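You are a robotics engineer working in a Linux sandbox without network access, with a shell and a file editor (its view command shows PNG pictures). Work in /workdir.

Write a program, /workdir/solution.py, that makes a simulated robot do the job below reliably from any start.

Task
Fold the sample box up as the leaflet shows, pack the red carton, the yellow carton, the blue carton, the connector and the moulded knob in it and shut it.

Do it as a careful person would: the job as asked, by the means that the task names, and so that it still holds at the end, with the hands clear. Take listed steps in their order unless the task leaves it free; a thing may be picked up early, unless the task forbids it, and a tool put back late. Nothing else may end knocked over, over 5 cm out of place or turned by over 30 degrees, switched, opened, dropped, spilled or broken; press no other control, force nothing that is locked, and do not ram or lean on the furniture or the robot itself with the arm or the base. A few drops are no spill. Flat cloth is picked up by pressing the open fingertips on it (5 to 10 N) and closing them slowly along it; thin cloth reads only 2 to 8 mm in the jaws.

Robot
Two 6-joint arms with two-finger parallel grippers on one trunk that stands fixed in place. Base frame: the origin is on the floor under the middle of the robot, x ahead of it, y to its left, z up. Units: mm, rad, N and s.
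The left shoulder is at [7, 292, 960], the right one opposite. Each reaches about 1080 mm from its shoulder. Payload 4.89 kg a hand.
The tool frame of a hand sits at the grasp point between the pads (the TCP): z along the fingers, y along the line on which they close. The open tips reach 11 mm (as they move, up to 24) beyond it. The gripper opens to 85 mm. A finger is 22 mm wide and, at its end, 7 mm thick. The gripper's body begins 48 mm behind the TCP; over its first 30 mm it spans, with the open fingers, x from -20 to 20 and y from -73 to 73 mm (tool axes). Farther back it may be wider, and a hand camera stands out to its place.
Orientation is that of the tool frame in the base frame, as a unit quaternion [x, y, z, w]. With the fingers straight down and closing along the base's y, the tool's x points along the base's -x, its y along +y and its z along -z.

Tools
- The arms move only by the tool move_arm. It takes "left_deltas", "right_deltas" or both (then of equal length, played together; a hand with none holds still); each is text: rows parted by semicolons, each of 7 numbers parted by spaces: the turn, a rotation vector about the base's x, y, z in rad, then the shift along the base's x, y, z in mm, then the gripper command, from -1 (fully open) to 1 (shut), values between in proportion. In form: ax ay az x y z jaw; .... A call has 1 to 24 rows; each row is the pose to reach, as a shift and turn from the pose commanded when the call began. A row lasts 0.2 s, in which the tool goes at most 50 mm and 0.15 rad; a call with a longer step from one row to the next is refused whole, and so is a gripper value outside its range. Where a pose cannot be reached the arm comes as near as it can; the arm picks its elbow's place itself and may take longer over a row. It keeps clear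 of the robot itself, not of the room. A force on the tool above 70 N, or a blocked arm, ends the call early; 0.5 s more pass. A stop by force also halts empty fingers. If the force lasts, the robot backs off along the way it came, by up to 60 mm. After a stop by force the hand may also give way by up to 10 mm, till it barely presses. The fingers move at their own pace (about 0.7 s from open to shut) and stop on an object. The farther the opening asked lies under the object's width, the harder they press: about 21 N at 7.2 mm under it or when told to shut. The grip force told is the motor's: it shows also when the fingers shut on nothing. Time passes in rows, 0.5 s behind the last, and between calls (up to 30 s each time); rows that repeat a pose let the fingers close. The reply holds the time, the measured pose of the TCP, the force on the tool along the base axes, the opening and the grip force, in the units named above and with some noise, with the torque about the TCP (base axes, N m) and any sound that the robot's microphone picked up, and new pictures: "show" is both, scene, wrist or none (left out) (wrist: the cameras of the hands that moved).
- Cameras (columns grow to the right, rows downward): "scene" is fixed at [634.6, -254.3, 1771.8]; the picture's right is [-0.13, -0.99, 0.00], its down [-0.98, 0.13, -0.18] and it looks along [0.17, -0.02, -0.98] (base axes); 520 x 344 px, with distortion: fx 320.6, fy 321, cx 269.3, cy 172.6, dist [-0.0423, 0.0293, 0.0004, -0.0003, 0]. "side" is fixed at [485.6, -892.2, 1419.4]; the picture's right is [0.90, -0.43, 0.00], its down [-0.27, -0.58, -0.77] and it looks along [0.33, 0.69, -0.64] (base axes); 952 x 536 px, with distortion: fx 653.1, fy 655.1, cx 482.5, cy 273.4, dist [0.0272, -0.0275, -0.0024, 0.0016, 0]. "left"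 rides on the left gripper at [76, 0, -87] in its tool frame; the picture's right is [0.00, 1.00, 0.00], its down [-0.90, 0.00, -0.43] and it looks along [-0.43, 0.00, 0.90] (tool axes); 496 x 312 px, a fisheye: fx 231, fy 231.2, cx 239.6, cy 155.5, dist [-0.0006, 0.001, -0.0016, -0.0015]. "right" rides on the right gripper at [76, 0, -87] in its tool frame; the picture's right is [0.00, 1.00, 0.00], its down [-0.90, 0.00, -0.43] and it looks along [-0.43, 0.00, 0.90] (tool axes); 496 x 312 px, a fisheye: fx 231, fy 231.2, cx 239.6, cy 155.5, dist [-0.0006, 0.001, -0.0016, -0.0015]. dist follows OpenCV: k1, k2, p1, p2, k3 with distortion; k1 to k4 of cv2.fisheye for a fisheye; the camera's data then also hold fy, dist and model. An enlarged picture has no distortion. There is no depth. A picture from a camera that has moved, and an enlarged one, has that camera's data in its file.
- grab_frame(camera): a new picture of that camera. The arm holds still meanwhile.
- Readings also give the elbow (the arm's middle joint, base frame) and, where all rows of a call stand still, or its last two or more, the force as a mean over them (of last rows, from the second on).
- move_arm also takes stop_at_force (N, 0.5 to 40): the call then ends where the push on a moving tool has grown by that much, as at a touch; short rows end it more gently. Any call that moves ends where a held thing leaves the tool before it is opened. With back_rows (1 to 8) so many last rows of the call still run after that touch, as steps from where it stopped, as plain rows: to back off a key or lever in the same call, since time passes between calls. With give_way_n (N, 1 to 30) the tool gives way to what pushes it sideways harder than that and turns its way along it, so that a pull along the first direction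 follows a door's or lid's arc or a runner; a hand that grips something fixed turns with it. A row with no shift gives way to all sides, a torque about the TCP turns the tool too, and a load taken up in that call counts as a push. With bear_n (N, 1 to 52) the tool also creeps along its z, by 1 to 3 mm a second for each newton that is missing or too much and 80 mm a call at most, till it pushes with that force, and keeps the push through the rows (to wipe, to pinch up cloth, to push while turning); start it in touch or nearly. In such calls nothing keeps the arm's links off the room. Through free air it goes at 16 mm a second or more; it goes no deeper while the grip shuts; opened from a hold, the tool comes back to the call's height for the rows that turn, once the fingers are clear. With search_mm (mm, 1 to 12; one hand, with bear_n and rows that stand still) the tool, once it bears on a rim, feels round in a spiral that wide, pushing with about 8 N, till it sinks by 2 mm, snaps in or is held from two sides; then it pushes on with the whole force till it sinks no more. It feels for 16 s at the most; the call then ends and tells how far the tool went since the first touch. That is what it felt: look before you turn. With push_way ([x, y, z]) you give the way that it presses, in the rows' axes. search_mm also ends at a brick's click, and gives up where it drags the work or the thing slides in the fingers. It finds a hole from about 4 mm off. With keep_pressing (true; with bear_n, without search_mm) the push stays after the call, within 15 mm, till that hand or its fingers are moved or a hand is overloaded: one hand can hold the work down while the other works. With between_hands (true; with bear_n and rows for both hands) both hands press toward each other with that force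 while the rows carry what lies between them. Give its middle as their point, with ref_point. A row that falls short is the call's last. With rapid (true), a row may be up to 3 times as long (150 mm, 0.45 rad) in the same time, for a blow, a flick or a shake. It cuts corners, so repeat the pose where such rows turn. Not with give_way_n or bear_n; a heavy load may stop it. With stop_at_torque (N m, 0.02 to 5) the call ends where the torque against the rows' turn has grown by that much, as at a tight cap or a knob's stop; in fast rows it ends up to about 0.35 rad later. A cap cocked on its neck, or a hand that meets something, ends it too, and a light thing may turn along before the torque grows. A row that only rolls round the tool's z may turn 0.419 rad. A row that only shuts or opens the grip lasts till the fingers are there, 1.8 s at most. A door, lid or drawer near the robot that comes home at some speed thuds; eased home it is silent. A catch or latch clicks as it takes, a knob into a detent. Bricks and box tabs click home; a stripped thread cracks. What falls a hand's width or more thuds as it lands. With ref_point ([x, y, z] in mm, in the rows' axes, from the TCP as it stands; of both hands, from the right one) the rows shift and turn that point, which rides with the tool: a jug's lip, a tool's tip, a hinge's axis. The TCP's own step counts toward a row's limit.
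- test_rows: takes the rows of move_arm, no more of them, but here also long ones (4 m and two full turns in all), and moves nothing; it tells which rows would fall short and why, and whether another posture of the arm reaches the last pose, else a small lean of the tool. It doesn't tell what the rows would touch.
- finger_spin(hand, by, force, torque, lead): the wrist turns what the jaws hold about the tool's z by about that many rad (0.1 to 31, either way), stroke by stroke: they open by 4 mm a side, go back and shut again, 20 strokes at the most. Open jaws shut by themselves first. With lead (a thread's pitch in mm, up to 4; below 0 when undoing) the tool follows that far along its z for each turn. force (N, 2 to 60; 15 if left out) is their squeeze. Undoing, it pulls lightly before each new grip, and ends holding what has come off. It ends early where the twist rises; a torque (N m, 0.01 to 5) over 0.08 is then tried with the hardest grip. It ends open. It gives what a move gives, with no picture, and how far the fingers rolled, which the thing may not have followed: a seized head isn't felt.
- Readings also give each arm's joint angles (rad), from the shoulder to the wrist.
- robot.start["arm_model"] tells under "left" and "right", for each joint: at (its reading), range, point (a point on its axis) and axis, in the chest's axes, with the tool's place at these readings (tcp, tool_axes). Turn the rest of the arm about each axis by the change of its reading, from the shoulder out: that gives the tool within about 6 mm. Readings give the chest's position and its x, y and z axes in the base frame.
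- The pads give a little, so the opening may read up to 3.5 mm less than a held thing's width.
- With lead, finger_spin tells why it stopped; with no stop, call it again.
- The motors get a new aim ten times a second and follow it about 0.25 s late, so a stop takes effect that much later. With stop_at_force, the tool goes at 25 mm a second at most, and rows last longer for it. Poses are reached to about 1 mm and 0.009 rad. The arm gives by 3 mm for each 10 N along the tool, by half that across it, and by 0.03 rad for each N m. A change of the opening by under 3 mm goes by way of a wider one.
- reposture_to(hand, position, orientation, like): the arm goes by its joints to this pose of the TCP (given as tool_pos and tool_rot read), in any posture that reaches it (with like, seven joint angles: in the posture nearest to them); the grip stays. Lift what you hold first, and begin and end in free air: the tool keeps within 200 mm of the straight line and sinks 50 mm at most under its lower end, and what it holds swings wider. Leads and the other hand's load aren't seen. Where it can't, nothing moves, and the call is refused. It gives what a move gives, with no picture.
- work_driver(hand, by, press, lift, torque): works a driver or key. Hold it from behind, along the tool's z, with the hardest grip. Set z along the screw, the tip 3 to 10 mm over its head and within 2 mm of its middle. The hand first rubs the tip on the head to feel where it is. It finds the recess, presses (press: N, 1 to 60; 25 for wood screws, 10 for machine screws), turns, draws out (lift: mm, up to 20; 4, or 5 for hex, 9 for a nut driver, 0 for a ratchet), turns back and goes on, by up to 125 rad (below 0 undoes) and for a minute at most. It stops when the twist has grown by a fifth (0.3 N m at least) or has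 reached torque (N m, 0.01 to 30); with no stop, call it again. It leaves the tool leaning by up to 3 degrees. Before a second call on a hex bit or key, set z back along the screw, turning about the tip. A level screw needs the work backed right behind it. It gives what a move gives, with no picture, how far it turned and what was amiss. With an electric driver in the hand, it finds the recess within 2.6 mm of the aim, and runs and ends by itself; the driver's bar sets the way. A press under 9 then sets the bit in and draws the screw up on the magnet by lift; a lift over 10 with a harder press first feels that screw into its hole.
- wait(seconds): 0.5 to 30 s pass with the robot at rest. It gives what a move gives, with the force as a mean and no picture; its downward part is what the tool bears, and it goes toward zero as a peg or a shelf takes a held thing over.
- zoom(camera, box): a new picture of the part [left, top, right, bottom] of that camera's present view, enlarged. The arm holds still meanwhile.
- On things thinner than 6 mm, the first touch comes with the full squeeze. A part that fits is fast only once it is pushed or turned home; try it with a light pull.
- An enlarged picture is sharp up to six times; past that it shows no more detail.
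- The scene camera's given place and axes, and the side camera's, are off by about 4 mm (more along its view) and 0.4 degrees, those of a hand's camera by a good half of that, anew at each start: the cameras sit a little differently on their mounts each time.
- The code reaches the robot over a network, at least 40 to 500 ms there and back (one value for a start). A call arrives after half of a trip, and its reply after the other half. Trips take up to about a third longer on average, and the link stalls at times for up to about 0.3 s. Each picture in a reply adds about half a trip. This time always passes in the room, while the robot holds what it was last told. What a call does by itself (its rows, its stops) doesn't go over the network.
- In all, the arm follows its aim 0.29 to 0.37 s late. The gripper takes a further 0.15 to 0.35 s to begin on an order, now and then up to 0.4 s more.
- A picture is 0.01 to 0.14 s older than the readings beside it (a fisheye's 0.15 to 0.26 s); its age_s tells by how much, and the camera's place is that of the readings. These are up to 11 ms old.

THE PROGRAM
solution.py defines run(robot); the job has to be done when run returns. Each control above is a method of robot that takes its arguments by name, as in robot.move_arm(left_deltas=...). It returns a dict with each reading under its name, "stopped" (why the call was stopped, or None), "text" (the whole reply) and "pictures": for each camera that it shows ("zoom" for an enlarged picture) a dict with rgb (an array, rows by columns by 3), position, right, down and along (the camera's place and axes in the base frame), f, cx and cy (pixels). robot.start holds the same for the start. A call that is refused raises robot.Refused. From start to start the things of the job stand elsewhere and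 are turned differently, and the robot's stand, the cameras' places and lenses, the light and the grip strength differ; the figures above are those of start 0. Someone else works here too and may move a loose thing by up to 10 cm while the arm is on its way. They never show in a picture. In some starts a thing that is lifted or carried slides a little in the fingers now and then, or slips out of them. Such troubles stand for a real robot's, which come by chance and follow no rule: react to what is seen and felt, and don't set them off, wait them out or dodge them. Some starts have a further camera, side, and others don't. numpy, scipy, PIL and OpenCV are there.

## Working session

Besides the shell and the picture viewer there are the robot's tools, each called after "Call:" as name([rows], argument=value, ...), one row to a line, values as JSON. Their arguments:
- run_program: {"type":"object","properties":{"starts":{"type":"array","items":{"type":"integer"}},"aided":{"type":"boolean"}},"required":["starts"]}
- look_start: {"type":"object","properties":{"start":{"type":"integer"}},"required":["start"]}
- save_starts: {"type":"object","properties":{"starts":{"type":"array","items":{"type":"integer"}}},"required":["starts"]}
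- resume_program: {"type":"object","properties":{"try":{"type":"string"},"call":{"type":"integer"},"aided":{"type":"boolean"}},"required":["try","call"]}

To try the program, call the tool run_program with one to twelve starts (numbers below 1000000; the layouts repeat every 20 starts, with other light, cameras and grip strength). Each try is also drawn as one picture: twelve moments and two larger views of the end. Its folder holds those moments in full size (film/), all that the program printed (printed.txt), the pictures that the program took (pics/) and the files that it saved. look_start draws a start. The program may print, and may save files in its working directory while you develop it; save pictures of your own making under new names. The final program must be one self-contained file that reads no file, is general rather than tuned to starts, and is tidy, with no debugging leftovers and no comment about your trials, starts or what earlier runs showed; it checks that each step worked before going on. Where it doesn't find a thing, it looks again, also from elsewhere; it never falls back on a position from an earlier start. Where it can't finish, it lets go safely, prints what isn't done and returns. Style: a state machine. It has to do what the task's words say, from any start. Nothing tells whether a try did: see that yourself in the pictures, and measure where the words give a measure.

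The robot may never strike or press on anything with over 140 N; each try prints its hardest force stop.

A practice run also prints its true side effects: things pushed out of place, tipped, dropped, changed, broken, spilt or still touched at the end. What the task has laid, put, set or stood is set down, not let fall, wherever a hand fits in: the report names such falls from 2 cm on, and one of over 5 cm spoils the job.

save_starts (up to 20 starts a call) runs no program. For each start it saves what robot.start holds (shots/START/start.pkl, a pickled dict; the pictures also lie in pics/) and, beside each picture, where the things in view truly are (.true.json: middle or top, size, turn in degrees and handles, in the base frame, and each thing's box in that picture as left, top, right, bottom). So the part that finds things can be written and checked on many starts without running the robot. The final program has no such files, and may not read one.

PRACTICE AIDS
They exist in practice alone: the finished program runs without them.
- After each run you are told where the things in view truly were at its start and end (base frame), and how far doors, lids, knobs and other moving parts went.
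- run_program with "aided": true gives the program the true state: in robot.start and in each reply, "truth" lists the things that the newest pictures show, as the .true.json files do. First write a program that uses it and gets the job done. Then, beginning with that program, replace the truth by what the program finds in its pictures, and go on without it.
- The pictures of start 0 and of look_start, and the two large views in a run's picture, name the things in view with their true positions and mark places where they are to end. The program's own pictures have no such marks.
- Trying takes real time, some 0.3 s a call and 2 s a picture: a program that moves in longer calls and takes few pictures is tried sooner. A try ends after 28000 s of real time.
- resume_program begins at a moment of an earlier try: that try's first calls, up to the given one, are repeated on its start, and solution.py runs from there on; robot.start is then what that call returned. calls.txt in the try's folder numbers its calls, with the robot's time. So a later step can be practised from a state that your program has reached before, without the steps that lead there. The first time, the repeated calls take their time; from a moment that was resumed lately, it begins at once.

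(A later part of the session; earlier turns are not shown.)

```bash
cd /workdir && cat src/vision.py
```

```text
# ---------------------------------------------------------------- seeing

class View:
    """A picture with its camera. Colours are relative to the table's; mount corrects the camera's given pose."""

    def __init__(self, camera, picture, mount, table_points):
        self.camera, self.picture = camera, picture
        self.remount(mount)
        rgb = picture['rgb'].astype(np.float32) + 1
        self.size = np.array(rgb.shape[1::-1])
        self.colour = rgb / self.table_colour(rgb, table_points)
        self.brightness = self.colour.max(2)
        red, green, blue = self.colour.transpose(2, 0, 1)
        self.brown = red - blue
        self.card = np.clip(np.minimum(self.brown, 4 * (red - green) + 0.1) / (self.brightness + 0.1) / 0.25, 0, 1)
        self.evidence = (2 * self.card - 1) * (self.brightness > 0.25)

    def remount(self, mount):
        given = np.array([self.picture[k] for k in ('right', 'down', 'along')], float)
        self.position = self.picture['position'] + mount[:3] @ given
        self.axes = Rotation.from_rotvec(np.radians(mount[3:])).as_matrix() @ given

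    def table_colour(self, rgb, table_points):
        pixels = self.pixels(table_points)
        pixels = pixels[self.shows(pixels)].astype(int)
        colours = rgb[pixels[:, 1], pixels[:, 0]] if len(pixels) > 30 else rgb[::4, ::4].reshape(-1, 3)
        colours = colours[colours[:, 1] > 0.7 * np.percentile(colours[:, 1], 90)]
        warmth = np.log(colours[:, 0] / colours[:, 2])
        return np.median(colours[warmth < np.percentile(warmth, 15) + 0.15], 0)

    def pixels(self, points):
        x, y, z = np.moveaxis((np.asarray(points, float) - self.position) @ self.axes.T, -1, 0)
        lens, k = self.picture, self.picture.get('dist', np.zeros(5))
        if lens.get('model') == 'fisheye':
            r = np.hypot(x, y) + 1e-9
            angle = np.minimum(np.arctan2(r, z), 1.5)
            scale = angle * np.polyval([*k[3::-1], 1], angle ** 2) / r
            a, b = x * scale, y * scale
        else:
            a, b = np.clip(x / np.maximum(z, 1), -2, 2), np.clip(y / np.maximum(z, 1), -2, 2)
            r2 = a * a + b * b
            scale = np.polyval([k[4], k[1], k[0], 1], r2)
            a, b = (a * scale + 2 * k[2] * a * b + k[3] * (r2 + 2 * a * a),
                    b * scale + 2 * k[3] * a * b + k[2] * (r2 + 2 * b * b))
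        return np.stack([lens['f'] * a + lens['cx'], lens.get('fy', lens['f']) * b + lens['cy']], -1)

    def shows(self, pixels, margin=2):
        return ((pixels >= margin) & (pixels <= self.size - 1 - margin)).all(-1)

    def onto_table(self, points, height):
        """Where the lines of sight through these points meet the table top."""
        rays = points - self.position
        return self.position + rays * ((height - self.position[2]) / rays[..., 2:])

    def silhouette(self, box):
        mask = np.zeros(self.size[::-1], np.uint8)
        for offset in (-CARD / 2, CARD / 2):
            for outline in box.outlines(offset).values():
                ends = np.roll(outline, -1, 0)
                points = (outline[:, None] + (ends - outline)[:, None] * np.arange(6)[:, None] / 6).reshape(-1, 3)
                cv2.fillPoly(mask, [np.round(self.pixels(points) * 16).astype(np.int32)], 1, shift=4)
        return mask.astype(np.float32)

    def response(self, name):
        """How much each pixel looks like the named thing, from 0 to 1."""
        red, green, blue = self.colour.transpose(2, 0, 1)
        if 'knob' in name:
            grey = np.clip(1.5 - 6 * (self.brightness - self.colour.min(2)) / (self.brightness + 0.25), 0, 1)
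            return np.clip((1 - self.brightness) / 0.5, 0, 1) * grey
        amount = {'red carton': np.minimum(red - green, red + blue - 2 * green),
                  'yellow carton': np.minimum(green - blue - 1.8 * (red - green), red - blue),
                  'blue carton': np.minimum(blue - green, red + blue - 2 * green),
                  'connector': green - np.maximum(red, blue)}[name]
        return np.clip(amount / (self.brightness + 0.15) / 0.25, 0, 1)


def sample(image, pixels):
    values = ndimage.map_coordinates(image, [pixels[..., 1].ravel(), pixels[..., 0].ravel()], order=1)
    return values.reshape(pixels.shape[:-1])


def grid(frame, us, vs, z=0.0):
    """Points of a frame; rows go with v, columns with u."""
    u, v = np.meshgrid(us, vs)
    return frame.origin + np.stack([u, v, np.full(u.shape, z)], -1) @ frame.R.T


def search_box(view, box, span):
    """The pose near the given one at which the box's silhouette best matches the card in the view."""
    cell, half = 5.0, 60
    steps = np.arange(-half - int(span / cell), half + int(span / cell) + 1) * cell
    seen = sample(view.card, view.pixels(grid(Frame(box.origin, 0), steps, steps))).astype(np.float32)
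    best = (-1.0, box)
    for yaw in np.arange(0, 360, 4.0):
        mask = np.zeros((2 * half + 1,) * 2, np.uint8)
        for outline in Box(box.origin, yaw, box.folds).outlines().values():
            cells = (view.onto_table(outline, box.origin[2]) - box.origin)[:, :2] / cell + half
            cv2.fillPoly(mask, [np.round(cells).astype(np.int32)], 1)
        band = cv2.dilate(mask, np.ones((9, 9), np.uint8)) - mask
        template = (mask / mask.sum() - band / band.sum()).astype(np.float32)
        _, score, _, (column, row) = cv2.minMaxLoc(cv2.matchTemplate(seen, template, cv2.TM_CCORR))
        if score > best[0]:
            best = (score, Box(box.origin + [steps[column + half], steps[row + half], 0], yaw, box.folds))
    return best


def rim_points():
    """Points along the panels' outlines: their panel, their flat place and the outward direction there."""
    owners, places, outward = [], [], []
    for index, (_, _, _, outline) in enumerate(PANELS.values()):
        outline = np.array(outline, float)
        sense = np.sign(cv2.contourArea(outline.astype(np.float32), True))
        for a, b in zip(outline, np.roll(outline, -1, 0)):
            count = int(np.linalg.norm(b - a) / 6)
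            for k in range(count):
                owners.append(index)
                places.append([*(a + (b - a) * (k + 1) / (count + 1)), 0])
                outward.append(unit([b[1] - a[1], a[0] - b[0], 0]) * sense)
    return np.array(owners), np.array(places), np.array(outward)


RIM_OWNERS, RIM_PLACES, RIM_OUTWARD = rim_points()


def placed_rim(box, chosen, places):
    turns, shifts = (np.array(x)[RIM_OWNERS[chosen]] for x in zip(*box.placements().values()))
    return np.einsum('nij,nj->ni', turns, places) + shifts


class EdgeMatch:
    """The points of the box's rim that a view should show against the background, and where it does show them."""

    def __init__(self, view, box, reach):
        self.view, every = view, np.arange(len(RIM_OWNERS))
        at = lambda shift: view.pixels(placed_rim(box, every, RIM_PLACES + shift))
        middle = at(0)
        along = at(np.cross(UP, RIM_OUTWARD)) - middle
        normal = along[:, ::-1] * [1, -1] / np.linalg.norm(along, axis=1, keepdims=True)
        mask = view.silhouette(box)
        thickness = np.abs(((at(UP * CARD) - middle) * normal).sum(1))
        beyond = lambda sign: sum(sample(mask, middle + sign * normal * (thickness[:, None] / 2 + d)) for d in (2, 4))
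        normal *= np.where(beyond(1) > beyond(-1), -1, 1)[:, None]
        free = (beyond(1) < 0.3) & (beyond(-1) > 1.7) & view.shows(middle, reach + 3)

        # The card's face ends at its nearer rim; its cut edge, where seen, is darker and counts in part.
        world = placed_rim(box, every, RIM_PLACES)
        near = np.sign(((placed_rim(box, every, RIM_PLACES + UP) - world) * (view.position - world)).sum(1))
        cut_seen = ((at(UP * near[:, None]) - middle) * normal).sum(1) < 0
        places = RIM_PLACES + UP * (near * CARD * np.where(cut_seen, 0.5 - CUT_SHARE, 0.5))[:, None]
        expected = view.pixels(placed_rim(box, every, places))

        offsets = np.arange(-reach - 3, reach + 3.01, 0.5)
        line = expected[:, None] + normal[:, None] * offsets[:, None]
        drop = -ndimage.gaussian_filter1d(sample(view.brown, line), 1.6, axis=1, order=1, mode='nearest')
        card, light = sample(view.card, line), sample(view.brightness, line)
        plausible = (card[:, :-12] > 0.5) & (card[:, 12:] < 0.4) & (light[:, 12:] > 0.25)
        peak = np.argmax(drop[:, 6:-6] * plausible / (1 + (offsets[6:-6] / reach) ** 2), 1)
        before, top, after = (drop[every, peak + k] for k in (5, 6, 7))
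        found = free & plausible[every, peak] & (top > 0.012) & (top >= before) & (top >= after)
        shift = offsets[peak + 6] + 0.25 * (before - after) / np.minimum(before - 2 * top + after, -1e-9)

        hidden = sample(view.brightness, expected + 3 * normal) < 0.25
        self.expected = np.flatnonzero(free & ~hidden | found)
        self.chosen, self.places, self.normal = every[found], places[found], normal[found]
        self.seen = (expected + normal * shift[:, None])[found]
        self.spread = np.hypot(0.35, 0.25 * thickness * cut_seen)[found]

    def errors(self, box):
        """The distance of each edge found from the model's, in units of its uncertainty."""
        pixels = self.view.pixels(placed_rim(box, self.chosen, self.places))
        return ((pixels - self.seen) * self.normal).sum(1) / self.spread


CUT_SHARE = 0.3


def fit_box(views, box, loose=None, mounts=None, height=0.01, reaches=(14, 7, 4, 3)):
    """Fits the box's pose and its loose creases (name: uncertainty) to the edges in the views, and with mounts also
    the cameras' poses. Returns the box and the share of its rim that is where it should be."""
    loose, cameras, start = loose or {}, sorted({v.camera for v in views}) if mounts else [], box
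    spreads = np.array([50, 50, 30, height, *loose.values(),
                        *np.ravel([MOUNT_SPREAD[c] for c in cameras])])

    def apply(values):
        x, y, yaw, z, *rest = values * spreads
        for camera, mount in zip(cameras, np.reshape(rest[len(loose):], (-1, 6))):
            mounts[camera] = mount
            for view in views:
                if view.camera == camera:
                    view.remount(mount)
        return Box(start.origin + [x, y, z], start.yaw + yaw,
                   start.folds | {name: start.folds[name] + change for name, change in zip(loose, rest)})

    def errors(values, matches):
        trial = apply(values)
        return np.concatenate([m.errors(trial) for m in matches])

    values = np.zeros(len(spreads))
    for reach in reaches:
        matches = [EdgeMatch(view, apply(values), reach) for view in views]
        for scale in (2.0 * reach, reach, 0.5 * reach):
            now = errors(values, matches)
            slopes = np.array([errors(values + step, matches) - now for step in np.eye(len(values)) * 1e-4]).T / 1e-4
            weights = 0.25 / (1 + (now / scale) ** 2) ** 2
            values = values - np.linalg.solve(slopes.T * weights @ slopes + np.eye(len(values)),
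                                              slopes.T @ (weights * now) + values)
    agreeing = (np.abs(errors(values, matches)) < 3).sum()
    return apply(values), agreeing / max(40, sum(len(m.expected) for m in matches))


MOUNT_SPREAD = {'left': (2, 2, 3, 0.25, 0.25, 0.25), 'right': (2, 2, 3, 0.25, 0.25, 0.25),
                'scene': (4, 4, 6, 0.4, 0.4, 0.4)}


def edge_strength(view, frame, us, vs):
    """For each v, how much darker it gets across the line along u, going toward smaller v."""
    pixels = view.pixels(grid(frame, us, vs))
    light = ndimage.gaussian_filter1d(np.log(sample(view.colour[..., 1], pixels) + 0.1), 1, axis=0, order=1)
    clear = ndimage.minimum_filter1d(view.shows(pixels), 9, axis=0) & (ndimage.maximum_filter1d(sample(view.card, pixels), 7, axis=0) < 0.5)
    return (np.clip(light, -0.04, 0.04) * clear).sum(1) / np.maximum(clear.sum(1), len(us) / 2) / 0.04


def find_edge(views, frame, turns, us, vs):
    """The table edge that runs most nearly along the frame's u, as a frame on it whose v points onto the table."""
    strength = np.array([sum(edge_strength(view, Frame(frame.origin, frame.yaw + t), us, vs) for view in views)
                         for t in turns]) / len(views)
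    row, column = np.unravel_index(np.argmax(strength), strength.shape)
    weights = np.clip(strength - 0.8 * strength.max(), 0, None)
    weights *= (lambda labels: labels == labels[row, column])(ndimage.label(weights > 0)[0])
    turned = Frame(frame.origin, frame.yaw + weights.sum(1) @ turns / weights.sum())
    return strength.max(), Frame(turned.point(0, weights.sum(0) @ vs / weights.sum()), turned.yaw)


def find_side(view, edge, sign):
    """How far the table reaches along its front edge, to the right (sign 1) or left (sign -1)."""
    distances = np.arange(-650, -140, 3.0)
    strength = edge_strength(view, Frame(edge.point(0, 200), edge.yaw + 90 * sign), np.arange(-180, 181, 6.0),
                             distances)
    strong = np.flatnonzero(strength > max(0.45, 0.6 * strength.max()))
    return -sign * distances[strong[-1] if len(strong) else 0]


def outline_score(view, response, thing, offsets):
    """How well the thing's outline, shifted by each offset, lies on the edge of the response."""
    hull = cv2.convexHull(view.pixels(thing.corners()).astype(np.float32))[:, 0]
    sides = np.roll(hull, -1, 0) - hull
    lengths = np.linalg.norm(sides, axis=1)
    run = (np.arange(40) + 0.5) / 40 * lengths.sum()
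    side = np.searchsorted(np.cumsum(lengths), run)
    points = hull[side] + sides[side] * (1 - (np.cumsum(lengths)[side] - run) / lengths[side])[:, None]
    normals = sides[side][:, ::-1] * [1, -1] / lengths[side, None]
    middle = thing.point(0, 0, thing.size[2] / 2)
    points = points + (view.pixels(middle + offsets) - view.pixels(middle))[:, None]
    gap = max(1.0, lengths.sum() / 130)
    return np.clip(sample(response, points - gap * normals) - sample(response, points + gap * normals), 0, 1).mean(1)


def fit_thing(view, guess, span):
    """The best pose of a thing near the guess, lying on any of its faces, and how well it fits."""
    response, (a, b, c) = view.response(guess.name), SIZES[guess.name]
    best = (-1.0, guess)
    for size, trust in [((a, b, c), 1.0)] + ([] if b < c + 2 or guess.round else [((a, c, b), 0.9), ((b, c, a), 0.9)]):
        thing, step, turns = Thing(guess.name, guess.origin, guess.yaw, size), span / 6, np.arange(-90, 90, 15.0)
        for count in (6, 3, 3):
            offsets = grid(Frame((0, 0, 0), 0), *[np.arange(-count, count + 1) * step] * 2).reshape(-1, 3)
            turns = turns[:1] * 0 if guess.round else turns
            scores = np.array([outline_score(view, response, thing.at(Frame(thing.origin, thing.yaw + t)), offsets)
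                               for t in turns])
            row, column = np.unravel_index(np.argmax(scores), scores.shape)
            thing = thing.at(Frame(thing.origin + offsets[column], thing.yaw + turns[row]))
            step, turns = step / 2.5, np.arange(-3, 4) * (turns[-1] - turns[0]) / max(len(turns) - 1, 1) / 3
        best = max(best, (scores.max() * trust, thing), key=lambda x: x[0])
    return best


def search_thing(view, name, places):
    """The best match for the named thing among a grid of places on the table."""
    pixels = view.pixels(places + UP * 10)
    seen = sample(view.response(name), pixels)
    blobs = ndimage.gaussian_filter(seen, 3.5) - ndimage.gaussian_filter(seen, 7)
    peaks = np.argwhere((blobs == ndimage.maximum_filter(blobs, 11)) & (blobs > 0.01))
    peaks = sorted(peaks, key=lambda p: -blobs[p[0], p[1]])[:4]
    return max([fit_thing(view, Thing(name, places[row, column], 0), 15) for row, column in peaks],
               key=lambda x: x[0], default=(0.0, None))


def cover(views, box):
    """The pixels of card within the box's silhouettes, less those of anything else that is not dark."""
    return sum(float((view.silhouette(box) * view.evidence).sum()) for view in views)


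def nudged(box, step):
    """The box, shifted by about this much in each direction and turned either way."""
    turned = [box.yaw + sign * step / 2.5 for sign in (1, -1)]
    return ([box.at(Frame(box.origin + step * level(box.yaw + way), box.yaw)) for way in range(0, 360, 45)]
            + [box.at(Frame(box.point(0, 40) - 40 * level(yaw + 90), yaw)) for yaw in turned])


def slide_box(views, box):
    """Slides the box to where its silhouettes cover the most card."""
    for step in (24, 12, 6):
        for _ in range(8):
            best = max([box] + nudged(box, step), key=lambda trial: cover(views, trial))
            if best is box:
                break
            box = best
    return box


def has_moved(views, box):
    return max(cover(views, trial) for trial in nudged(box, 12)) > cover(views, box) + 300


def fold_seen(views, box, name):
    """The angle of a crease at which the box's silhouettes cover the most card."""
    return max([box.folds[name], *np.arange(0, 121, 10.0)],
               key=lambda angle: cover(views, box.folded({name: angle})) - 1.5 * abs(angle - box.folds[name]))


def read_box(views, box, unsure):
    """The box as the views show it, given its likely pose and the creases whose angles are in doubt."""
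    def refined(box):
        box = fit_box(views, box, reaches=(14, 7))[0]
        for name in unsure:
            box = box.folded({name: fold_seen(views, box, name)})
        loose = {name: 8 if name in unsure else 2 for name, angle in box.folds.items() if angle > 2}
        return fit_box(views, box, loose, reaches=(7, 4, 3))

    found = refined(box)
    return found if found[1] > 0.45 else max(found, refined(slide_box(views, box)), key=lambda fit: fit[1])
```

```bash
cd /workdir && cat dev/hooks.py; cat dev/t_plan.py; cat dev/show.py; cat b.sh bx.sh lg.sh; cat dev/brief.py; ls runs | tail -30
```

```text
# ---- development only
import pickle,time,traceback
np.set_printoptions(precision=1,suppress=True,linewidth=220)
LOG=open('log.txt','w')
def log(*a):
    print(*a,file=LOG); LOG.flush()
TRUTH={}; COUNT=[0]; JOB=[None]; SHOT=[0]
OPT=globals().get('OPT',{})
def note(r):
    for t in r.get('truth') or []: TRUTH[t['name']]=dict(t,call=COUNT[0])
SHORT={('side',-1):('left side','Ls'),('side',1):('right side','Rs'),('ear',-1,-1):('left front ear','LF'),('ear',1,-1):('right front ear','RF'),('ear',-1,1):('left back ear','LB'),('ear',1,1):('right back ear','RB'),'front':('front wall','fw'),'top':('wall top','wt'),'inner':('inner wall','iw'),'back':('back wall','bw'),'lid':('lid','lid'),'tuck':('lid flap','tk'),('wing',-1):('left lid wing','Lw'),('wing',1):('right lid wing','Rw')}
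def true_box():
    t=TRUTH.get('sample box')
    if not t: return None
    f={k:TRUTH['sample box '+n]['now'] for k,(n,_) in SHORT.items() if 'sample box '+n in TRUTH}
    B=Box([*t['centre'][:2],740],t['yaw'],f)
    if 'sample box lid' in TRUTH:
        q=B.local(TRUTH['sample box lid']['pivot']); B.folds['back']=np.degrees(np.arctan2(q[2]-1.5,q[1]-64))*(TRUTH['sample box lid']['call']>=t['call'])
    return B
def angles(B): return ' '.join('%s%.0f'%(v[1],B.folds[k]) for k,v in SHORT.items() if abs(B.folds[k])>2)
_call=Arms.call
def _logged(s,name,**k):
    r=_call(s,name,**k); COUNT[0]+=1; note(r)
    if 't' in r:
        hs=[h for h in HANDS if h+'_deltas' in k] or HANDS
        extra=[l for l in r['text'].split('\n') if not l.startswith(('t:','left_','right_','chest','left joints','right joints','stopped in','truth'))]
        B=true_box()
        log(COUNT[0],name[:4],'t',r['t'],*[f"{h[0]} p{s.pose(h,min(85,s.width(h))).tip} F{np.array(s.reading[h+'_wrist_force'])} w{s.width(h)} q6 {np.degrees(s.reading[h+'_joint angles'][6]):.0f}" for h in hs],(r['stopped'] or '')[:150],*[e[:200] for e in extra],'|',angles(B) if B else '')
    return r
Arms.call=_logged
def dump(kind,views,**more):
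    SHOT[0]+=1
    pickle.dump(dict(kind=kind,call=COUNT[0],pictures=[(v.camera,v.picture) for v in views],truth=dict(TRUTH),job=state_of(JOB[0]),**more),open('v%03d_%s.pkl'%(SHOT[0],kind),'wb'))
def plain(x):
    if isinstance(x,(Frame,Pose)): return ('@',type(x).__name__,{k:plain(v) for k,v in vars(x).items()})
    if isinstance(x,dict): return {k:plain(v) for k,v in x.items()}
    return x
def unplain(x):
    if isinstance(x,tuple) and len(x)==3 and isinstance(x[0],str) and x[0]=='@':
        o=object.__new__(globals()[x[1]]); o.__dict__.update({k:unplain(v) for k,v in x[2].items()}); return o
    if isinstance(x,dict): return {k:unplain(v) for k,v in x.items()}
    return x
def state_of(j): return {k:plain(v) for k,v in vars(j).items() if k not in('arms','scene')}
def box_error(B):
    T=true_box()
    return 'err %s %.1f z%.1f | seen %s | true %s'%(T.local(B.origin)[:2],wrap(B.yaw-T.yaw),B.origin[2],angles(B),angles(T)) if T else 'at %s %.1f | seen %s'%(B.origin,B.yaw,angles(B))
_read_box=read_box
def read_box(views,box,unsure):
    dump('look',views); t0=time.process_time()
    B,q=_read_box(views,box,unsure); T=true_box()
    log('##',COUNT[0],'look v%d q%.2f'%(SHOT[0],q),box_error(B),'cpu%.1f'%(time.process_time()-t0))
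    if OPT.get('help') and T:
        if apart(T.origin,B.origin)>3 or abs(wrap(T.yaw-B.yaw))>1.5: B=B.at(Frame([*T.origin[:2],B.origin[2]],T.yaw)); log('## HELP pose')
        bad={k:T.folds[k] for k in SHORT if abs(T.folds[k]-B.folds[k])>20 and abs(T.folds[k])<170 and TRUTH.get('sample box '+SHORT[k][0] if k!='back' else 'sample box lid',{}).get('call',-9)>=COUNT[0]-1}
        if bad: B=B.folded(bad); log('## HELP folds',bad)
        q=1
    return B,q
_has_moved=has_moved
def has_moved(views,box):
    dump('guard',views); T=true_box(); g=max(cover(views,t) for t in nudged(box,12))-cover(views,box)
    r=_has_moved(views,box)
    log('##',COUNT[0],'guard v%d gain %.0f'%(SHOT[0],g),'MOVED' if r else 'ok','true shift',box.local(T.origin)[:2] if T else '')
    return r
_find_edge=find_edge
def find_edge(*a):
    q,E=_find_edge(*a); log('## edge q%.2f'%q,E.origin[:2],'%.1f'%E.yaw); return q,E
_fit_box=fit_box
def fit_box(views,box,loose=None,mounts=None,**k):
    if mounts: dump('calib',views)
    B,q=_fit_box(views,box,loose,mounts,**k)
    if mounts:
        log('## calib q%.2f'%q,box_error(B),{c:np.round(m,2).tolist() for c,m in mounts.items()})
        if OPT.get('help'): q=1
    return B,q
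def thing_error(t):
    T=TRUTH.get(t.name)
    return '%s %s size %s '%(t.name,t.origin,t.size)+('err %s %.0f tilt %s'%((t.origin-T['centre'])[:2],0 if t.round else wrap(t.yaw-T['yaw'],180),T['tilt']) if T else '')
_search_thing=search_thing; _fit_thing=fit_thing; DEPTH=[0]
def helped(q,t,name):
    T=TRUTH.get(name)
    if OPT.get('help') and T and (t is None or q<0.3 or apart(t.origin,T['centre'])>5 or t.size!=SIZES[name] or (not t.round and abs(wrap(t.yaw-T['yaw'],180))>10)):
        log('## HELP thing'); return 1,Thing(name,[*T['centre'][:2],T['foot_top_z'][0]],T['yaw'])
    return q,t
def search_thing(view,name,places):
    dump('search',[view],name=name,places=places[::max(1,len(places)-1),::max(1,places.shape[1]-1)]); DEPTH[0]+=1
    q,t=_search_thing(view,name,places); DEPTH[0]-=1
    log('##',COUNT[0],'search v%d %s q%.2f'%(SHOT[0],view.camera,q),thing_error(t) if t else name+' none')
    return helped(q,t,name)
def fit_thing(view,guess,span):
    q,t=_fit_thing(view,guess,span)
    if DEPTH[0]: return q,t
    dump('fit',[view],guess=plain(guess)); log('##',COUNT[0],'fit v%d q%.2f'%(SHOT[0],q),thing_error(t))
    return helped(q,t,guess.name)
class Halt(Exception): pass
def wrap_state(name):
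    f=getattr(Job,name)
    def g(s):
        if name==OPT.get('until'): raise Halt()
        JOB[0]=s; pickle.dump((name,state_of(s),{h:vars(p) for h,p in s.arms.aim.items()}),open('s%03d_%s.pkl'%(COUNT[0],name),'wb'))
        log('## ---- call',COUNT[0],'t%.0f'%s.arms.reading['t'],name,*(['edge',s.edge.origin,'%.1f'%s.edge.yaw,s.ends] if name in('calibrate','make_room') else []))
        try: return f(s)
        except Exception as e:
            log('## SETBACK',repr(e)[:300],[x.lineno for x in traceback.extract_tb(e.__traceback__)])
            if not isinstance(e,(Setback,s.arms.robot.Refused)): log(traceback.format_exc())
            OPT['setbacks']=OPT.get('setbacks',9)-1
            if OPT['setbacks']<0: raise Halt()
            raise
    setattr(Job,name,g)
for _n in STEPS: wrap_state(_n)
_run=run
def run(robot):
    note(robot.start)
    if 'resume' in OPT:
        name,st,aims=pickle.loads(OPT['resume']); COUNT[0]=OPT['call']
        robot.start.setdefault('arm_model',{h:{'point':[(60,y,0)]} for h,y in(('left',420),('right',-420))})
        def init(s,robot):
            s.arms=Arms(robot); s.locked=False; s.doubted=None; s.__dict__.update(unplain(st)); s.last_look=None
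            for h in HANDS: s.arms.aim[h].width=aims[h]['width']; s.arms.aim[h].asked=aims[h]['asked']; s.arms.settle(h)
        Job.__init__=init; Job.find=lambda s:name
    try: _run(robot)
    except Halt: pass
    log('## end call',COUNT[0],'t%.0f'%JOB[0].arms.reading['t'])
import sys,time; sys.path.insert(0,'/workdir/dev')
from show import *
EDGE={0:(590,-251),1:(593,-204),3:(591,-206),4:(585,-300),5:(589,-192),6:(585,-199),7:(598,-194),8:(591,-194),9:(638,-251),10:(637,-241),11:(589,-199),12:(594,-237),13:(593,-196),14:(589,-198),15:(590,-196),16:(600,-204),17:(591,-211),18:(598,-193),19:(594,-244),2:(559,274)}
class R: pass
def job(k):
    s,T=shot(k); r=R(); r.start=s; j=Job(r); b=T['sample box']
    j.box=Box([*b['centre'][:2],740],b['yaw']); j.edge=Frame([*EDGE[k],740],-45 if k==2 else -90); j.ends=(-354,354)
    j.near,j.far=sorted(HANDS,key=lambda h:apart(j.arms.base[h],j.box.origin))
    j.things={n:Thing(n,[*T[n]['centre'][:2],740],T[n]['yaw']) for n in SIZES}
    return j
if __name__=='__main__':
  for k in range(20):
    j=job(k); c,frames,swept,blocking=min(map(j.plan_drag,np.arange(-204,204,10.)),key=lambda p:p[0])
    leans=[]
    for hand in HANDS:
        s=j.side(hand); p=j.arms.within_reach(hand,lambda lean:[Pose(f.point(106*s,84,11),heading(f.way(s,0)),lean) for f in frames],j.arms.homeward(hand,j.box.origin),40)
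        leans.append('%.0f/%.0f roll %.0f..%.0f'%(np.linalg.norm(p[0].lean),j.arms.stretch(hand,[p[0].shifted(UP*45)]),j.arms.roll(hand,p[0]),j.arms.roll(hand,p[-1])))
    print(k,'cost %.0f'%c,frames[-1].origin[:2],'along %.0f'%j.edge.local(frames[-1].origin)[0],blocking,leans)
import sys,pickle,glob; sys.path.insert(0,'/workdir/dev')
from data import *
exec(src('motion','model','vision','paths','job'))
def unplain(x):
    if isinstance(x,tuple) and len(x)==3 and isinstance(x[0],str) and x[0]=='@':
        o=object.__new__(globals()[x[1]]); o.__dict__.update({k:unplain(v) for k,v in x[2].items()}); return o
    if isinstance(x,dict): return {k:unplain(v) for k,v in x.items()}
    return x
h=open('/workdir/dev/hooks.py').read()
exec(h[h.index('SHORT='):h.index('_call=Arms')]); exec(h[h.index('def box_error'):h.index('_read_box=')])
np.set_printoptions(precision=1,suppress=True,linewidth=220)
TRUTH={}
def load(f):
    d=pickle.load(open(f,'rb')); j=object.__new__(Job); j.__dict__.update(unplain(d['job']))
    TRUTH.clear(); TRUTH.update(d['truth'])
    return d,j,[j.view(c,p) for c,p in d['pictures']]
def draw(v,box=None,things=(),scale=2,match=True):
    im=cv2.resize(v.picture['rgb'],None,fx=scale,fy=scale,interpolation=cv2.INTER_CUBIC).copy()
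    P=lambda q:tuple(np.round((np.array(q)+0.5)*scale-0.5).astype(int))
    if box is not None:
        for q in v.pixels(placed_rim(box,slice(None),RIM_PLACES)): cv2.circle(im,P(q),1,(0,80,255),-1)
        if match:
            m=EdgeMatch(v,box,3); e=m.errors(box)
            for q,x in zip(m.seen,e): cv2.circle(im,P(q),1,(0,255,0) if abs(x)<3 else (255,0,0),-1)
    for t in things:
        for q in v.pixels(t.corners()): cv2.circle(im,P(q),1,(255,0,255),-1)
    return im
def sheet(ims,name,cols=2):
    H=max(i.shape[0] for i in ims); W=max(i.shape[1] for i in ims); rows=-(-len(ims)//cols)
    out=np.zeros((H*rows,W*cols,3),np.uint8)
    for k,i in enumerate(ims): out[k//cols*H:k//cols*H+i.shape[0],k%cols*W:k%cols*W+i.shape[1]]=i
    cv2.imwrite('/workdir/pics/'+name,out[...,::-1])
if __name__=='__main__':
    ims=[]
    for a in sys.argv[2:]:
        d,j,vs=load(glob.glob('/workdir/runs/%s/v%03d_*.pkl'%(sys.argv[1],int(a)))[0])
        B=j.box
        if d['kind']=='look': B,q=read_box(vs,j.box,j.unsure); print(a,q,box_error(B))
        ims+=[draw(v,B,list(j.things.values()),1.7) for v in vs]
    sheet(ims,'show.png')
#!/bin/bash
# ./b.sh "OPT dict" [state pickle to resume]
cd /workdir
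python3 - "$1" "$2" > dev/opt.py <<'P'
import sys,os
print('OPT='+sys.argv[1])
if sys.argv[2]: print('OPT.update(call=%d,resume=%r)'%(int(os.path.basename(sys.argv[2])[1:4]),open(sys.argv[2],'rb').read()))
P
./mk.sh src/motion.py src/model.py src/vision.py src/paths.py src/job.py dev/opt.py dev/hooks.py
#!/bin/bash
# ./bx.sh "OPT dict" extra.py [state]
cd /workdir; ./b.sh "$1" "$3"; cat $2 >> solution.py; python3 -c "import ast;ast.parse(open('solution.py').read())"
#!/bin/bash
cd /workdir; for d in $(ls -d runs/*|tail -${1:-1}); do echo $d; python3 dev/brief.py $d/log.txt; done; date
import sys,re
out=[]; last=None; qs=[]; errs=[]
def flush():
    global qs,errs
for l in open(sys.argv[1]):
    l=re.sub(r' +',' ',l.strip())
    m=re.match(r'## ---- call (\d+) t(\d+) (\w+)',l)
    if m: out.append(('\n' if m[3]!=last else ' ')+('%s@%s'%(m[3],m[1]) if m[3]!=last else '@'+m[1])); last=m[3]; continue
    m=re.match(r'## \d+ look v(\d+) q([\d.]+) (?:err \[ ?(\S+) (\S+) ?\] (\S+))?',l)
    if m:
        e=max(abs(float(m[3])),abs(float(m[4])),abs(float(m[5]))) if m[3] else 0
        out.append(' L%s'%m[2][1:]+('' if e<2.5 and float(m[2])>0.42 else '(v%s %s %s %s)'%(m[1],m[3],m[4],m[5]))); continue
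    m=re.match(r'## \d+ guard v(\d+) gain (\S+) (\w+) true shift(.*)',l)
    if m:
        if m[3]!='ok' or float(m[2])>0: out.append(' G(v%s %s %s%s)'%(m[1],m[2],m[3],m[4]))
        continue
    m=re.match(r'## \d+ (search|fit) v(\d+) (?:(\w+) )?q([\d.]+) (\w+)(.*)',l)
    if m:
        e=re.search(r'err \[ ?(\S+) (\S+) ?\] (\S+)',m[6]); bad=e and (max(abs(float(e[1])),abs(float(e[2])))>3 or abs(float(e[3]))>6)
        if last!='calibrate' and (bad or float(m[4])<0.35): out.append(' %s(v%s %s %s q%s %s)'%(m[1],m[2],m[3] or '',m[5],m[4],e[0] if e else ''))
        continue
    if l.startswith('## calib'): out.append(' '+l[9:].split(' z7')[0]); continue
    if l.startswith('##'):
        if not(last=='calibrate' and 'HELP thing' in l): out.append(' {'+l[3:160]+'}')
        continue
    m=re.search(r'(heard: [^|]*|stopped in row[^;|]*|(left|right) hand out of reach[^|]*|the \w+ \w+ leant[^|]*)',l)
    if m and 'as much as was asked' not in m[0]: out.append(' <%s %s>'%(l.split()[0],m[0][:130].strip()))
    elif not re.match(r'\d+ ',l): out.append('\n'+l)
    if re.match(r'\d+ ',l): tail=l.split('|')[-1]
print(''.join(out).strip(),'\n  ',tail)
032_start8
033_start8
034_start8
035_start8
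036_start0
036_start8
037_start0
037_start14
037_start8
037_start9
038_start8
039_start0
039_start13
039_start14
039_start15
039_start19
039_start2
040_start8
041_start0
041_start101
041_start102
041_start103
041_start104
041_start105
041_start106
041_start107
041_start110
041_start14
041_start15
041_start19
```

```bash
cd /workdir && for r in 105 19 106; do echo == $r; awk '/---- call.*front_wall/{c++} c>=2' runs/041_start$r/log.txt | grep -v '^##.*look' | head -32 | cut -c1-330; done
```

```text
== 105
## ---- call 61 t189 front_wall
62 move t 192.7 l p[695.3 -58.8 899.9] F[0.8 0.2 0.2] w0.1 q6 -43 r p[ 695.4 -273.9  899. ] F[-0.3 -0.5 -1.3] w0.1 q6 -69  | Ls75 Rs81 LF79 RF78 LB81 RB82
63 move t 197.0 l p[695.6 -74.7 799.7] F[0.2 0.1 0.5] w32.6 q6 28 r p[ 510.4 -195.8  745.5] F[1.3 0.7 0.3] w0.1 q6 -76  | Ls75 Rs81 LF79 RF78 LB81 RB82
## 63 guard v29 gain -1311 ok true shift [0.4 1.4]
64 move t 199.3 l p[694.7 -79.2 745.6] F[1.6 0.5 2. ] w2.7 q6 27  | Ls87 Rs81 LF79 RF78 LB81 RB82
65 move t 201.4 l p[694.9 -79.3 745.5] F[-7.2  4.6 29.1] w2.7 q6 27  | Ls87 Rs81 LF79 RF78 LB81 RB82
66 move t 205.1 r p[ 608.3 -194.9  818.9] F[-2.1  0.3 -0.5] w0.1 q6 -79  | Ls90 Rs77 LF89 RF87 LB81 RB82 fw80 wt8 iw7
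67 move t 208.8 r p[ 652.3 -195.4  788.4] F[-4.7 -0.1  7.3] w0.1 q6 -81  | Ls87 Rs78 LF110 RF98 LB81 RB82 fw92 wt36 iw53
68 move t 210.3 r p[ 631.1 -195.2  787.1] F[0.7 0.  3.9] w44.2 q6 -81  | Ls87 Rs80 LF89 RF88 LB81 RB82 fw85 wt42 iw57
69 move t 212.3 r p[ 633.2 -195.2  772.9] F[ 0.2 -0.4  7.8] w33.6 q6 -80  | Ls87 Rs81 LF89 RF89 LB81 RB82 fw87 wt36 iw87
70 move t 214.7 r p[ 630.8 -195.2  765.5] F[ 5.3  0.9 11.3] w23.1 q6 -81  | Ls87 Rs84 LF89 RF89 LB81 RB82 fw89 wt36 iw107
71 move t 216.1 r p[ 626.4 -195.1  761.5] F[10.5 -0.3  9.9] w18.0 q6 -80  | Ls87 Rs85 LF90 RF89 LB81 RB82 fw89 wt43 iw115
72 move t 218.5 r p[ 622.5 -195.   757.6] F[4.1 0.4 3.3] w9.1 q6 -80  | Ls87 Rs87 LF90 RF90 LB81 RB82 fw91 wt58 iw122
73 move t 220.2 r p[ 622.6 -195.   757.4] F[-1.2 -1.3 25.4] w9.1 q6 -80  | Ls87 Rs87 LF90 RF90 LB81 RB82 fw91 wt59 iw120
74 move t 221.4 l p[695.3 -81.8 741.7] F[-1.2 -3.1  3. ] w20.8 q6 27 stopped in row 1 (left hand): the force on the tool passed its limit at 70 N (the readings are from after the stop); the commanded pose is now the mea stops so far: 1, the hardest at 70 N | Ls87 Rs87 LF90 RF90 LB81 RB82 fw91 wt60 iw120
## SETBACK Setback('stopped in row 1 (left hand): the force on the tool passed its limit at 70 N (the readings are from after the stop); the commanded pose is now the measured one') [1501, 1164, 241]
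75 move t 222.9 l p[696.3 -78.6 786.9] F[ 0.4  0.5 -0.1] w25.7 q6 27  stops so far: 1, the hardest at 70 N | Ls87 Rs87 LF90 RF90 LB81 RB82 fw91 wt60 iw120
76 move t 224.1 r p[ 623.  -195.2  757.2] F[0.8 0.4 0.8] w9.1 q6 -80 stopped in row 3 (right hand): the force on the tool changed by as much as was asked; the commanded pose now lies on the row's line, as far along as t stops so far: 1, the hardest at 70 N | Ls87 Rs87 LF90 RF90 LB81 RB82 fw91 wt60 iw120
77 move t 226.2 r p[ 623.4 -195.1  757.8] F[0.4 0.5 2.4] w22.3 q6 -80  stops so far: 1, the hardest at 70 N | Ls87 Rs87 LF89 RF89 LB81 RB82 fw88 wt48 iw106
78 move t 227.6 r p[ 623.1 -195.1  802.3] F[ 0.2  0.4 -0.5] w22.6 q6 -80  stops so far: 1, the hardest at 70 N | Ls87 Rs87 LF89 RF89 LB81 RB82 fw88 wt46 iw104
79 move t 228.9 l p[696.4 -79.  850.2] F[-0.6 -0.1  0.3] w25.7 q6 27 r p[ 623.3 -195.3  850. ] F[-0.4  0.7 -0.6] w23.2 q6 -80  stops so far: 1, the hardest at 70 N | Ls87 Rs87 LF89 RF89 LB81 RB82 fw87 wt44 iw102
## ---- call 79 t229 front_wall
80 move t 231.6 l p[700.8 -89.2 892.7] F[ 5.2 -5.  -0.1] w15.1 q6 -21 r p[ 684.5 -248.2  898.1] F[-4.4  5.6 -0.3] w27.5 q6 -74 stopped in row 11 (right hand): the force on the tool passed its limit at 75 N (the readings are from after the stop); the commanded pose is now the m stops so far: 2, the hardest at 75 N | Ls87 Rs87 LF9
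## SETBACK Setback('stopped in row 11 (right hand): the force on the tool passed its limit at 75 N (the readings are from after the stop); the commanded pose is now the measured one') [1501, 1137, 902, 846, 241]
81 move t 232.9 l p[700.4 -90.4 893.4] F[ 5.  -6.3 -0.1] w5.4 q6 -21 r p[ 683.4 -247.   898.5] F[-4.4  6.  -1.6] w26.4 q6 -74  stops so far: 2, the hardest at 75 N | Ls87 Rs87 LF90 RF90 LB80 RB81 fw90 wt47 iw122
## ---- call 81 t233 front_wall
82 move t 234.6 l p[695.4 -68.8 896.1] F[ 0.1 -0.5  0.8] w0.0 q6 -36 r p[ 696.3 -276.   900.6] F[-0.5  0.2  0.3] w9.9 q6 -69 stopped in row 5 (left hand): the held thing left the tool; the commanded pose is now the measured one stops so far: 2, the hardest at 75 N | Ls87 Rs87 LF90 RF90 LB80 RB81 fw91 wt52 iw123
83 move t 236.0 l p[695.8 -60.5 898.5] F[ 0.5 -0.9 -0.7] w0.0 q6 -43 r p[ 694.7 -275.9  899.2] F[-0.1 -0.1 -0.2] w9.2 q6 -70  stops so far: 2, the hardest at 75 N | Ls87 Rs87 LF90 RF90 LB80 RB81 fw91 wt56 iw122
## HELP pose
## HELP folds {'front': 90.7, 'top': 55.7, 'inner': 122.2}
84 move t 242.1 l p[422.7 169.1 972.9] F[ 0.   0.4 -0.5] w0.0 q6 17 r p[ 739.7 -330.3  801.6] F[-0.3  0.6  0.1] w31.8 q6 16  stops so far: 2, the hardest at 75 N | Ls87 Rs80 LF79 RF80 LB79 RB81 fw52 wt32 iw72
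## 84 guard v31 gain 2562 MOVED true shift [29.  40.3]
== 19
## ---- call 60 t206 front_wall
61 move t 209.8 l p[ 696.7 -110.8  902.8] F[ 0.3 -0.5 -0.1] w0.0 q6 -39 r p[ 696.8 -328.   896.5] F[ 0.6 -0.3 -0.1] w0.0 q6 -74  | Ls77 Rs80 LF83 RF77 LB83 RB80
62 move t 214.7 l p[ 692.8 -131.7  798.2] F[0.2 0.7 0.7] w32.4 q6 32 r p[ 510.6 -252.4  744.7] F[ 0.4 -0.5 -0.4] w0.0 q6 -86  | Ls77 Rs80 LF83 RF77 LB83 RB80
## 62 guard v29 gain -1389 ok true shift [-0.6  0.1]
63 move t 217.6 l p[ 692.8 -132.1  747.3] F[-0.3 -0.4 -0.7] w2.7 q6 32  | Ls87 Rs80 LF83 RF77 LB83 RB80
64 move t 220.0 l p[ 693.  -132.5  746.9] F[-7.4  5.2 29.7] w2.7 q6 31  | Ls87 Rs80 LF83 RF77 LB83 RB80
65 move t 223.9 r p[ 608.9 -251.4  820.7] F[-1.3 -0.4  0.3] w0.0 q6 -87  | Ls92 Rs76 LF89 RF87 LB83 RB80 fw82 wt7 iw6
66 move t 227.8 r p[ 652.  -251.7  789.7] F[-3.7 -1.9  6.3] w0.0 q6 -87  | Ls87 Rs76 LF112 RF96 LB83 RB80 fw92 wt26 iw62
67 move t 229.5 r p[ 632.  -251.   788.8] F[0.8 0.  2.9] w43.7 q6 -87  | Ls87 Rs78 LF89 RF92 LB83 RB80 fw88 wt32 iw62
68 move t 232.0 r p[ 634.3 -250.9  776. ] F[ 1.4 -0.5 11.3] w33.0 q6 -87  | Ls87 Rs80 LF89 RF90 LB83 RB80 fw89 wt24 iw93
69 move t 233.7 r p[ 631.6 -251.   771.7] F[ 5.  -0.3 23.3] w27.1 q6 -87  | Ls87 Rs81 LF89 RF89 LB83 RB80 fw89 wt23 iw106
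70 move t 235.9 r p[ 628.1 -251.1  766.5] F[11.8  1.3 16.2] w21.2 q6 -87  | Ls87 Rs84 LF90 RF89 LB83 RB80 fw89 wt30 iw115
71 move t 238.6 r p[ 623.4 -250.8  760.8] F[1.7 4.8 7.6] w11.6 q6 -87  | Ls87 Rs86 LF90 RF90 LB83 RB80 fw91 wt47 iw124
72 move t 240.5 r p[ 622.2 -251.2  759.3] F[-1.6 -1.1 27.8] w9.0 q6 -87  | Ls87 Rs87 LF90 RF90 LB83 RB80 fw91 wt58 iw121
73 move t 242.1 l p[ 693.3 -133.3  742.5] F[-1.2  0.4  1.3] w24.5 q6 31 stopped in row 1 (left hand): the force on the tool passed its limit at 70 N (the readings are from after the stop); the commanded pose is now the mea stops so far: 1, the hardest at 70 N | Ls87 Rs87 LF90 RF90 LB83 RB80 fw91 wt60 iw120
## SETBACK Setback('stopped in row 1 (left hand): the force on the tool passed its limit at 70 N (the readings are from after the stop); the commanded pose is now the measured one') [1501, 1164, 241]
74 move t 243.8 l p[ 693.7 -130.5  788.3] F[ 0.5 -0.6  0.4] w24.8 q6 31  stops so far: 1, the hardest at 70 N | Ls87 Rs87 LF90 RF90 LB83 RB80 fw91 wt60 iw120
75 move t 245.3 r p[ 623.1 -251.6  759. ] F[-0.3 -0.2  1.6] w9.0 q6 -87 stopped in row 2 (right hand): the force on the tool changed by as much as was asked; the commanded pose now lies on the row's line, as far along as t stops so far: 1, the hardest at 70 N | Ls87 Rs87 LF90 RF90 LB83 RB80 fw91 wt60 iw119
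76 move t 247.6 r p[ 623.4 -251.5  759.8] F[0.7 0.4 2. ] w22.7 q6 -87  stops so far: 1, the hardest at 70 N | Ls87 Rs87 LF89 RF89 LB83 RB80 fw88 wt47 iw105
77 move t 250.1 r p[ 623.4 -251.9  804.3] F[-0.9  0.4 -0.2] w21.7 q6 -87  stops so far: 1, the hardest at 70 N | Ls81 Rs80 LF83 RF79 LB83 RB80 fw52 wt33 iw70
78 move t 251.6 l p[ 694.9 -132.1  851.2] F[ 0.6 -0.1  0.4] w24.8 q6 31 r p[ 624.3 -251.2  849. ] F[ 0.7  0.7 -0.6] w21.7 q6 -87  stops so far: 1, the hardest at 70 N | Ls81 Rs80 LF83 RF79 LB83 RB80 fw52 wt33 iw70
## ---- call 78 t252 front_wall
79 move t 255.6 l p[ 693.8 -108.7  898.8] F[-0.3 -0.7  0.6] w0.1 q6 -39 r p[ 693.7 -325.5  899.1] F[ 1.  -0.6  0. ] w0.0 q6 -74  stops so far: 1, the hardest at 70 N | Ls81 Rs80 LF83 RF79 LB83 RB80 fw52 wt33 iw70
## HELP folds {'front': 51.8, 'top': 32.6, 'inner': 69.7}
80 move t 260.5 l p[ 692.  -131.2  799.6] F[ 0.4 -0.4  0.8] w32.2 q6 32 r p[ 508.8 -257.1  745.5] F[ 0.6 -0.3  0.2] w0.0 q6 -87  stops so far: 1, the hardest at 70 N | Ls81 Rs80 LF83 RF79 LB83 RB80 fw52 wt33 iw70
## 80 guard v31 gain -2649 ok true shift [-1.  -0.8]
81 move t 263.4 l p[ 693.7 -134.3  746.9] F[ 0.5 -0.1  0.6] w2.5 q6 32  stops so far: 1, the hardest at 70 N | Ls87 Rs80 LF85 RF79 LB83 RB80 fw52 wt33 iw70
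82 move t 265.9 l p[ 694.1 -134.7  746.6] F[-8.5  6.1 30.1] w2.5 q6 32  stops so far: 1, the hardest at 70 N | Ls87 Rs80 LF85 RF79 LB83 RB80 fw51 wt33 iw70
83 move t 269.8 r p[ 611.2 -251.3  818.1] F[ 1.7 -0.4  0. ] w0.0 q6 -87  stops so far: 1, the hardest at 70 N | Ls87 Rs79 LF85 RF79 LB83 RB80 fw51 wt33 iw70
84 move t 273.9 r p[ 653.7 -250.9  786.4] F[-0.1  0.   0.4] w0.0 q6 -87  stops so far: 1, the hardest at 70 N | Ls87 Rs79 LF85 RF79 LB83 RB80 fw51 wt33 iw70
85 move t 275.6 r p[ 630.4 -250.8  786.6] F[-0.2  0.4 -0.2] w44.4 q6 -87  stops so far: 1, the hardest at 70 N | Ls87 Rs79 LF83 RF77 LB83 RB80 fw29 wt25 iw57
86 move t 278.0 r p[ 632.8 -249.8  772.2] F[-0.6  8.4  5.5] w33.0 q6 -87  stops so far: 1, the hardest at 70 N | Ls87 Rs83 LF83 RF79 LB83 RB80 fw35 wt25 iw56
== 106
## ---- call 62 t181 front_wall
63 move t 185.0 l p[694.5 -66.  896.5] F[ 0.3 -0.3 -0.6] w0.0 q6 -42 r p[ 694.8 -281.4  899.9] F[ 0.8  0.  -0.1] w0.0 q6 -70  | Ls76 Rs79 LF80 RF74 LB80 RB79
64 move t 189.1 l p[697.9 -80.7 800.7] F[ 0.8 -0.6  0. ] w32.5 q6 28 r p[ 511.  -206.8  744. ] F[ 0.4 -0.1 -0.6] w0.0 q6 -79  | Ls76 Rs79 LF80 RF74 LB80 RB79
## 64 guard v29 gain -1290 ok true shift [-0.4  0.9]
65 move t 191.4 l p[695.3 -90.1 747.1] F[1.1 0.2 0.6] w2.8 q6 28  | Ls87 Rs79 LF80 RF74 LB80 RB79
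66 move t 193.4 l p[695.5 -90.3 747. ] F[-7.   4.9 29.8] w2.8 q6 28  | Ls87 Rs79 LF80 RF74 LB80 RB79
67 move t 196.9 r p[ 610.9 -204.6  819.5] F[-1.1  0.4 -0.3] w0.0 q6 -81  | Ls91 Rs73 LF89 RF86 LB80 RB79 fw80 wt8 iw7
68 move t 200.5 r p[ 656.1 -204.3  789.1] F[0.1 0.1 4.7] w0.0 q6 -82  | Ls88 Rs84 LF101 RF106 LB80 RB79 fw91 wt68 iw14
69 move t 201.9 r p[ 632.9 -204.2  787.1] F[-0.5 -0.3  4.6] w44.9 q6 -82  | Ls88 Rs87 LF95 RF98 LB80 RB79 fw90 wt79 iw8
70 move t 203.9 r p[ 635.7 -204.   774.1] F[1.  1.5 6.5] w33.4 q6 -82  | Ls88 Rs88 LF90 RF90 LB80 RB79 fw87 wt89 iw27
71 move t 205.6 r p[ 632.8 -203.7  764.9] F[-0.8  2.3  0.5] w22.1 q6 -82 stopped in row 3 (right hand): the held thing left the tool; the commanded pose is now the measured one | Ls89 Rs89 LF90 RF90 LB80 RB79 fw88 wt92 iw54
72 move t 207.0 r p[ 631.3 -205.9  759. ] F[3.8 0.7 5.1] w21.6 q6 -82  | Ls89 Rs89 LF90 RF90 LB80 RB79 fw88 wt92 iw64
73 move t 208.2 r p[ 628.2 -205.6  757.9] F[ 9.3 -0.2 10.2] w15.2 q6 -82  | Ls88 Rs88 LF90 RF89 LB80 RB79 fw88 wt78 iw89
74 move t 209.8 r p[ 625.5 -205.6  757.8] F[ 5.6 -0.3 11.2] w9.0 q6 -82  | Ls88 Rs88 LF90 RF90 LB80 RB79 fw90 wt71 iw110
75 move t 211.3 r p[ 625.5 -205.5  757.7] F[-3.6 -4.2 31.1] w9.0 q6 -82  | Ls88 Rs88 LF90 RF90 LB80 RB79 fw90 wt71 iw109
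76 move t 212.4 l p[697.1 -91.6 742.7] F[ 0.8 -1.   3.5] w16.7 q6 28 stopped in row 1 (left hand): the force on the tool passed its limit at 70 N (the readings are from after the stop); the commanded pose is now the mea stops so far: 1, the hardest at 70 N | Ls88 Rs88 LF90 RF90 LB80 RB79 fw90 wt71 iw109
## SETBACK Setback('stopped in row 1 (left hand): the force on the tool passed its limit at 70 N (the readings are from after the stop); the commanded pose is now the measured one') [1501, 1164, 241]
77 move t 213.8 l p[696.1 -89.9 785.8] F[-0.3  0.6  0. ] w25.4 q6 28  stops so far: 1, the hardest at 70 N | Ls88 Rs88 LF90 RF90 LB80 RB79 fw90 wt71 iw109
78 move t 214.8 r p[ 626.6 -205.8  757.6] F[0.6 0.2 1.5] w9.0 q6 -82 stopped in row 2 (right hand): the force on the tool changed by as much as was asked; the commanded pose now lies on the row's line, as far along as t stops so far: 1, the hardest at 70 N | Ls88 Rs88 LF90 RF90 LB80 RB79 fw90 wt72 iw109
79 move t 216.8 r p[ 626.5 -205.8  758.1] F[0.5 0.5 0.2] w22.0 q6 -82  stops so far: 1, the hardest at 70 N | Ls88 Rs88 LF90 RF90 LB80 RB79 fw90 wt72 iw106
80 move t 218.2 r p[ 625.7 -205.9  803.2] F[ 0.3  0.  -0.4] w22.0 q6 -82  stops so far: 1, the hardest at 70 N | Ls88 Rs88 LF90 RF90 LB80 RB79 fw90 wt72 iw106
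81 move t 219.4 l p[694.6 -89.4 847.2] F[-0.4  0.2  0.9] w25.4 q6 28 r p[ 626.2 -205.4  850.9] F[-0.4  0.   0.1] w22.0 q6 -82  stops so far: 1, the hardest at 70 N | Ls88 Rs88 LF90 RF90 LB80 RB79 fw90 wt72 iw106
## ---- call 81 t219 front_wall
82 move t 223.0 l p[698.2 -67.2 900.8] F[-1.   0.1  0.3] w0.1 q6 -42 r p[ 696.7 -286.9  899.1] F[-0.2 -1.1 -0.2] w0.1 q6 -70  stops so far: 1, the hardest at 70 N | Ls88 Rs88 LF90 RF90 LB80 RB79 fw90 wt72 iw106
## HELP folds {'front': 89.6, 'top': 72.0, 'inner': 106.5}
83 move t 227.7 l p[698.9 -88.  800. ] F[0.5 0.2 0. ] w32.1 q6 28 r p[ 516.8 -207.2  744. ] F[-0.6  0.5 -0.4] w0.1 q6 -79  stops so far: 1, the hardest at 70 N | Ls88 Rs88 LF90 RF90 LB80 RB79 fw90 wt72 iw106
## 83 guard v31 gain -1277 ok true shift [-0.6  0.2]
84 move t 229.9 l p[698.9 -93.  746.6] F[-0.5  0.7  1.7] w2.8 q6 29  stops so far: 1, the hardest at 70 N | Ls88 Rs88 LF90 RF90 LB80 RB79 fw90 wt72 iw106
85 move t 231.9 l p[699.1 -93.2 746.5] F[-6.7  4.8 29.1] w2.8 q6 29  stops so far: 1, the hardest at 70 N | Ls88 Rs88 LF90 RF90 LB80 RB79 fw90 wt73 iw106
86 move t 235.6 r p[ 611.7 -207.1  819.5] F[-0.7  0.3  0.4] w0.1 q6 -81  stops so far: 1, the hardest at 70 N | Ls88 Rs88 LF90 RF90 LB80 RB79 fw90 wt73 iw105
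87 move t 239.2 r p[ 656.1 -207.8  785.8] F[-0.7  0.1  0.6] w0.1 q6 -83  stops so far: 1, the hardest at 70 N | Ls88 Rs88 LF90 RF90 LB80 RB79 fw90 wt74 iw105
88 move t 240.6 r p[ 634.5 -207.5  785.1] F[-0.4 -0.4  0.5] w44.2 q6 -82  stops so far: 1, the hardest at 70 N | Ls88 Rs88 LF90 RF90 LB80 RB79 fw90 wt74 iw105
```

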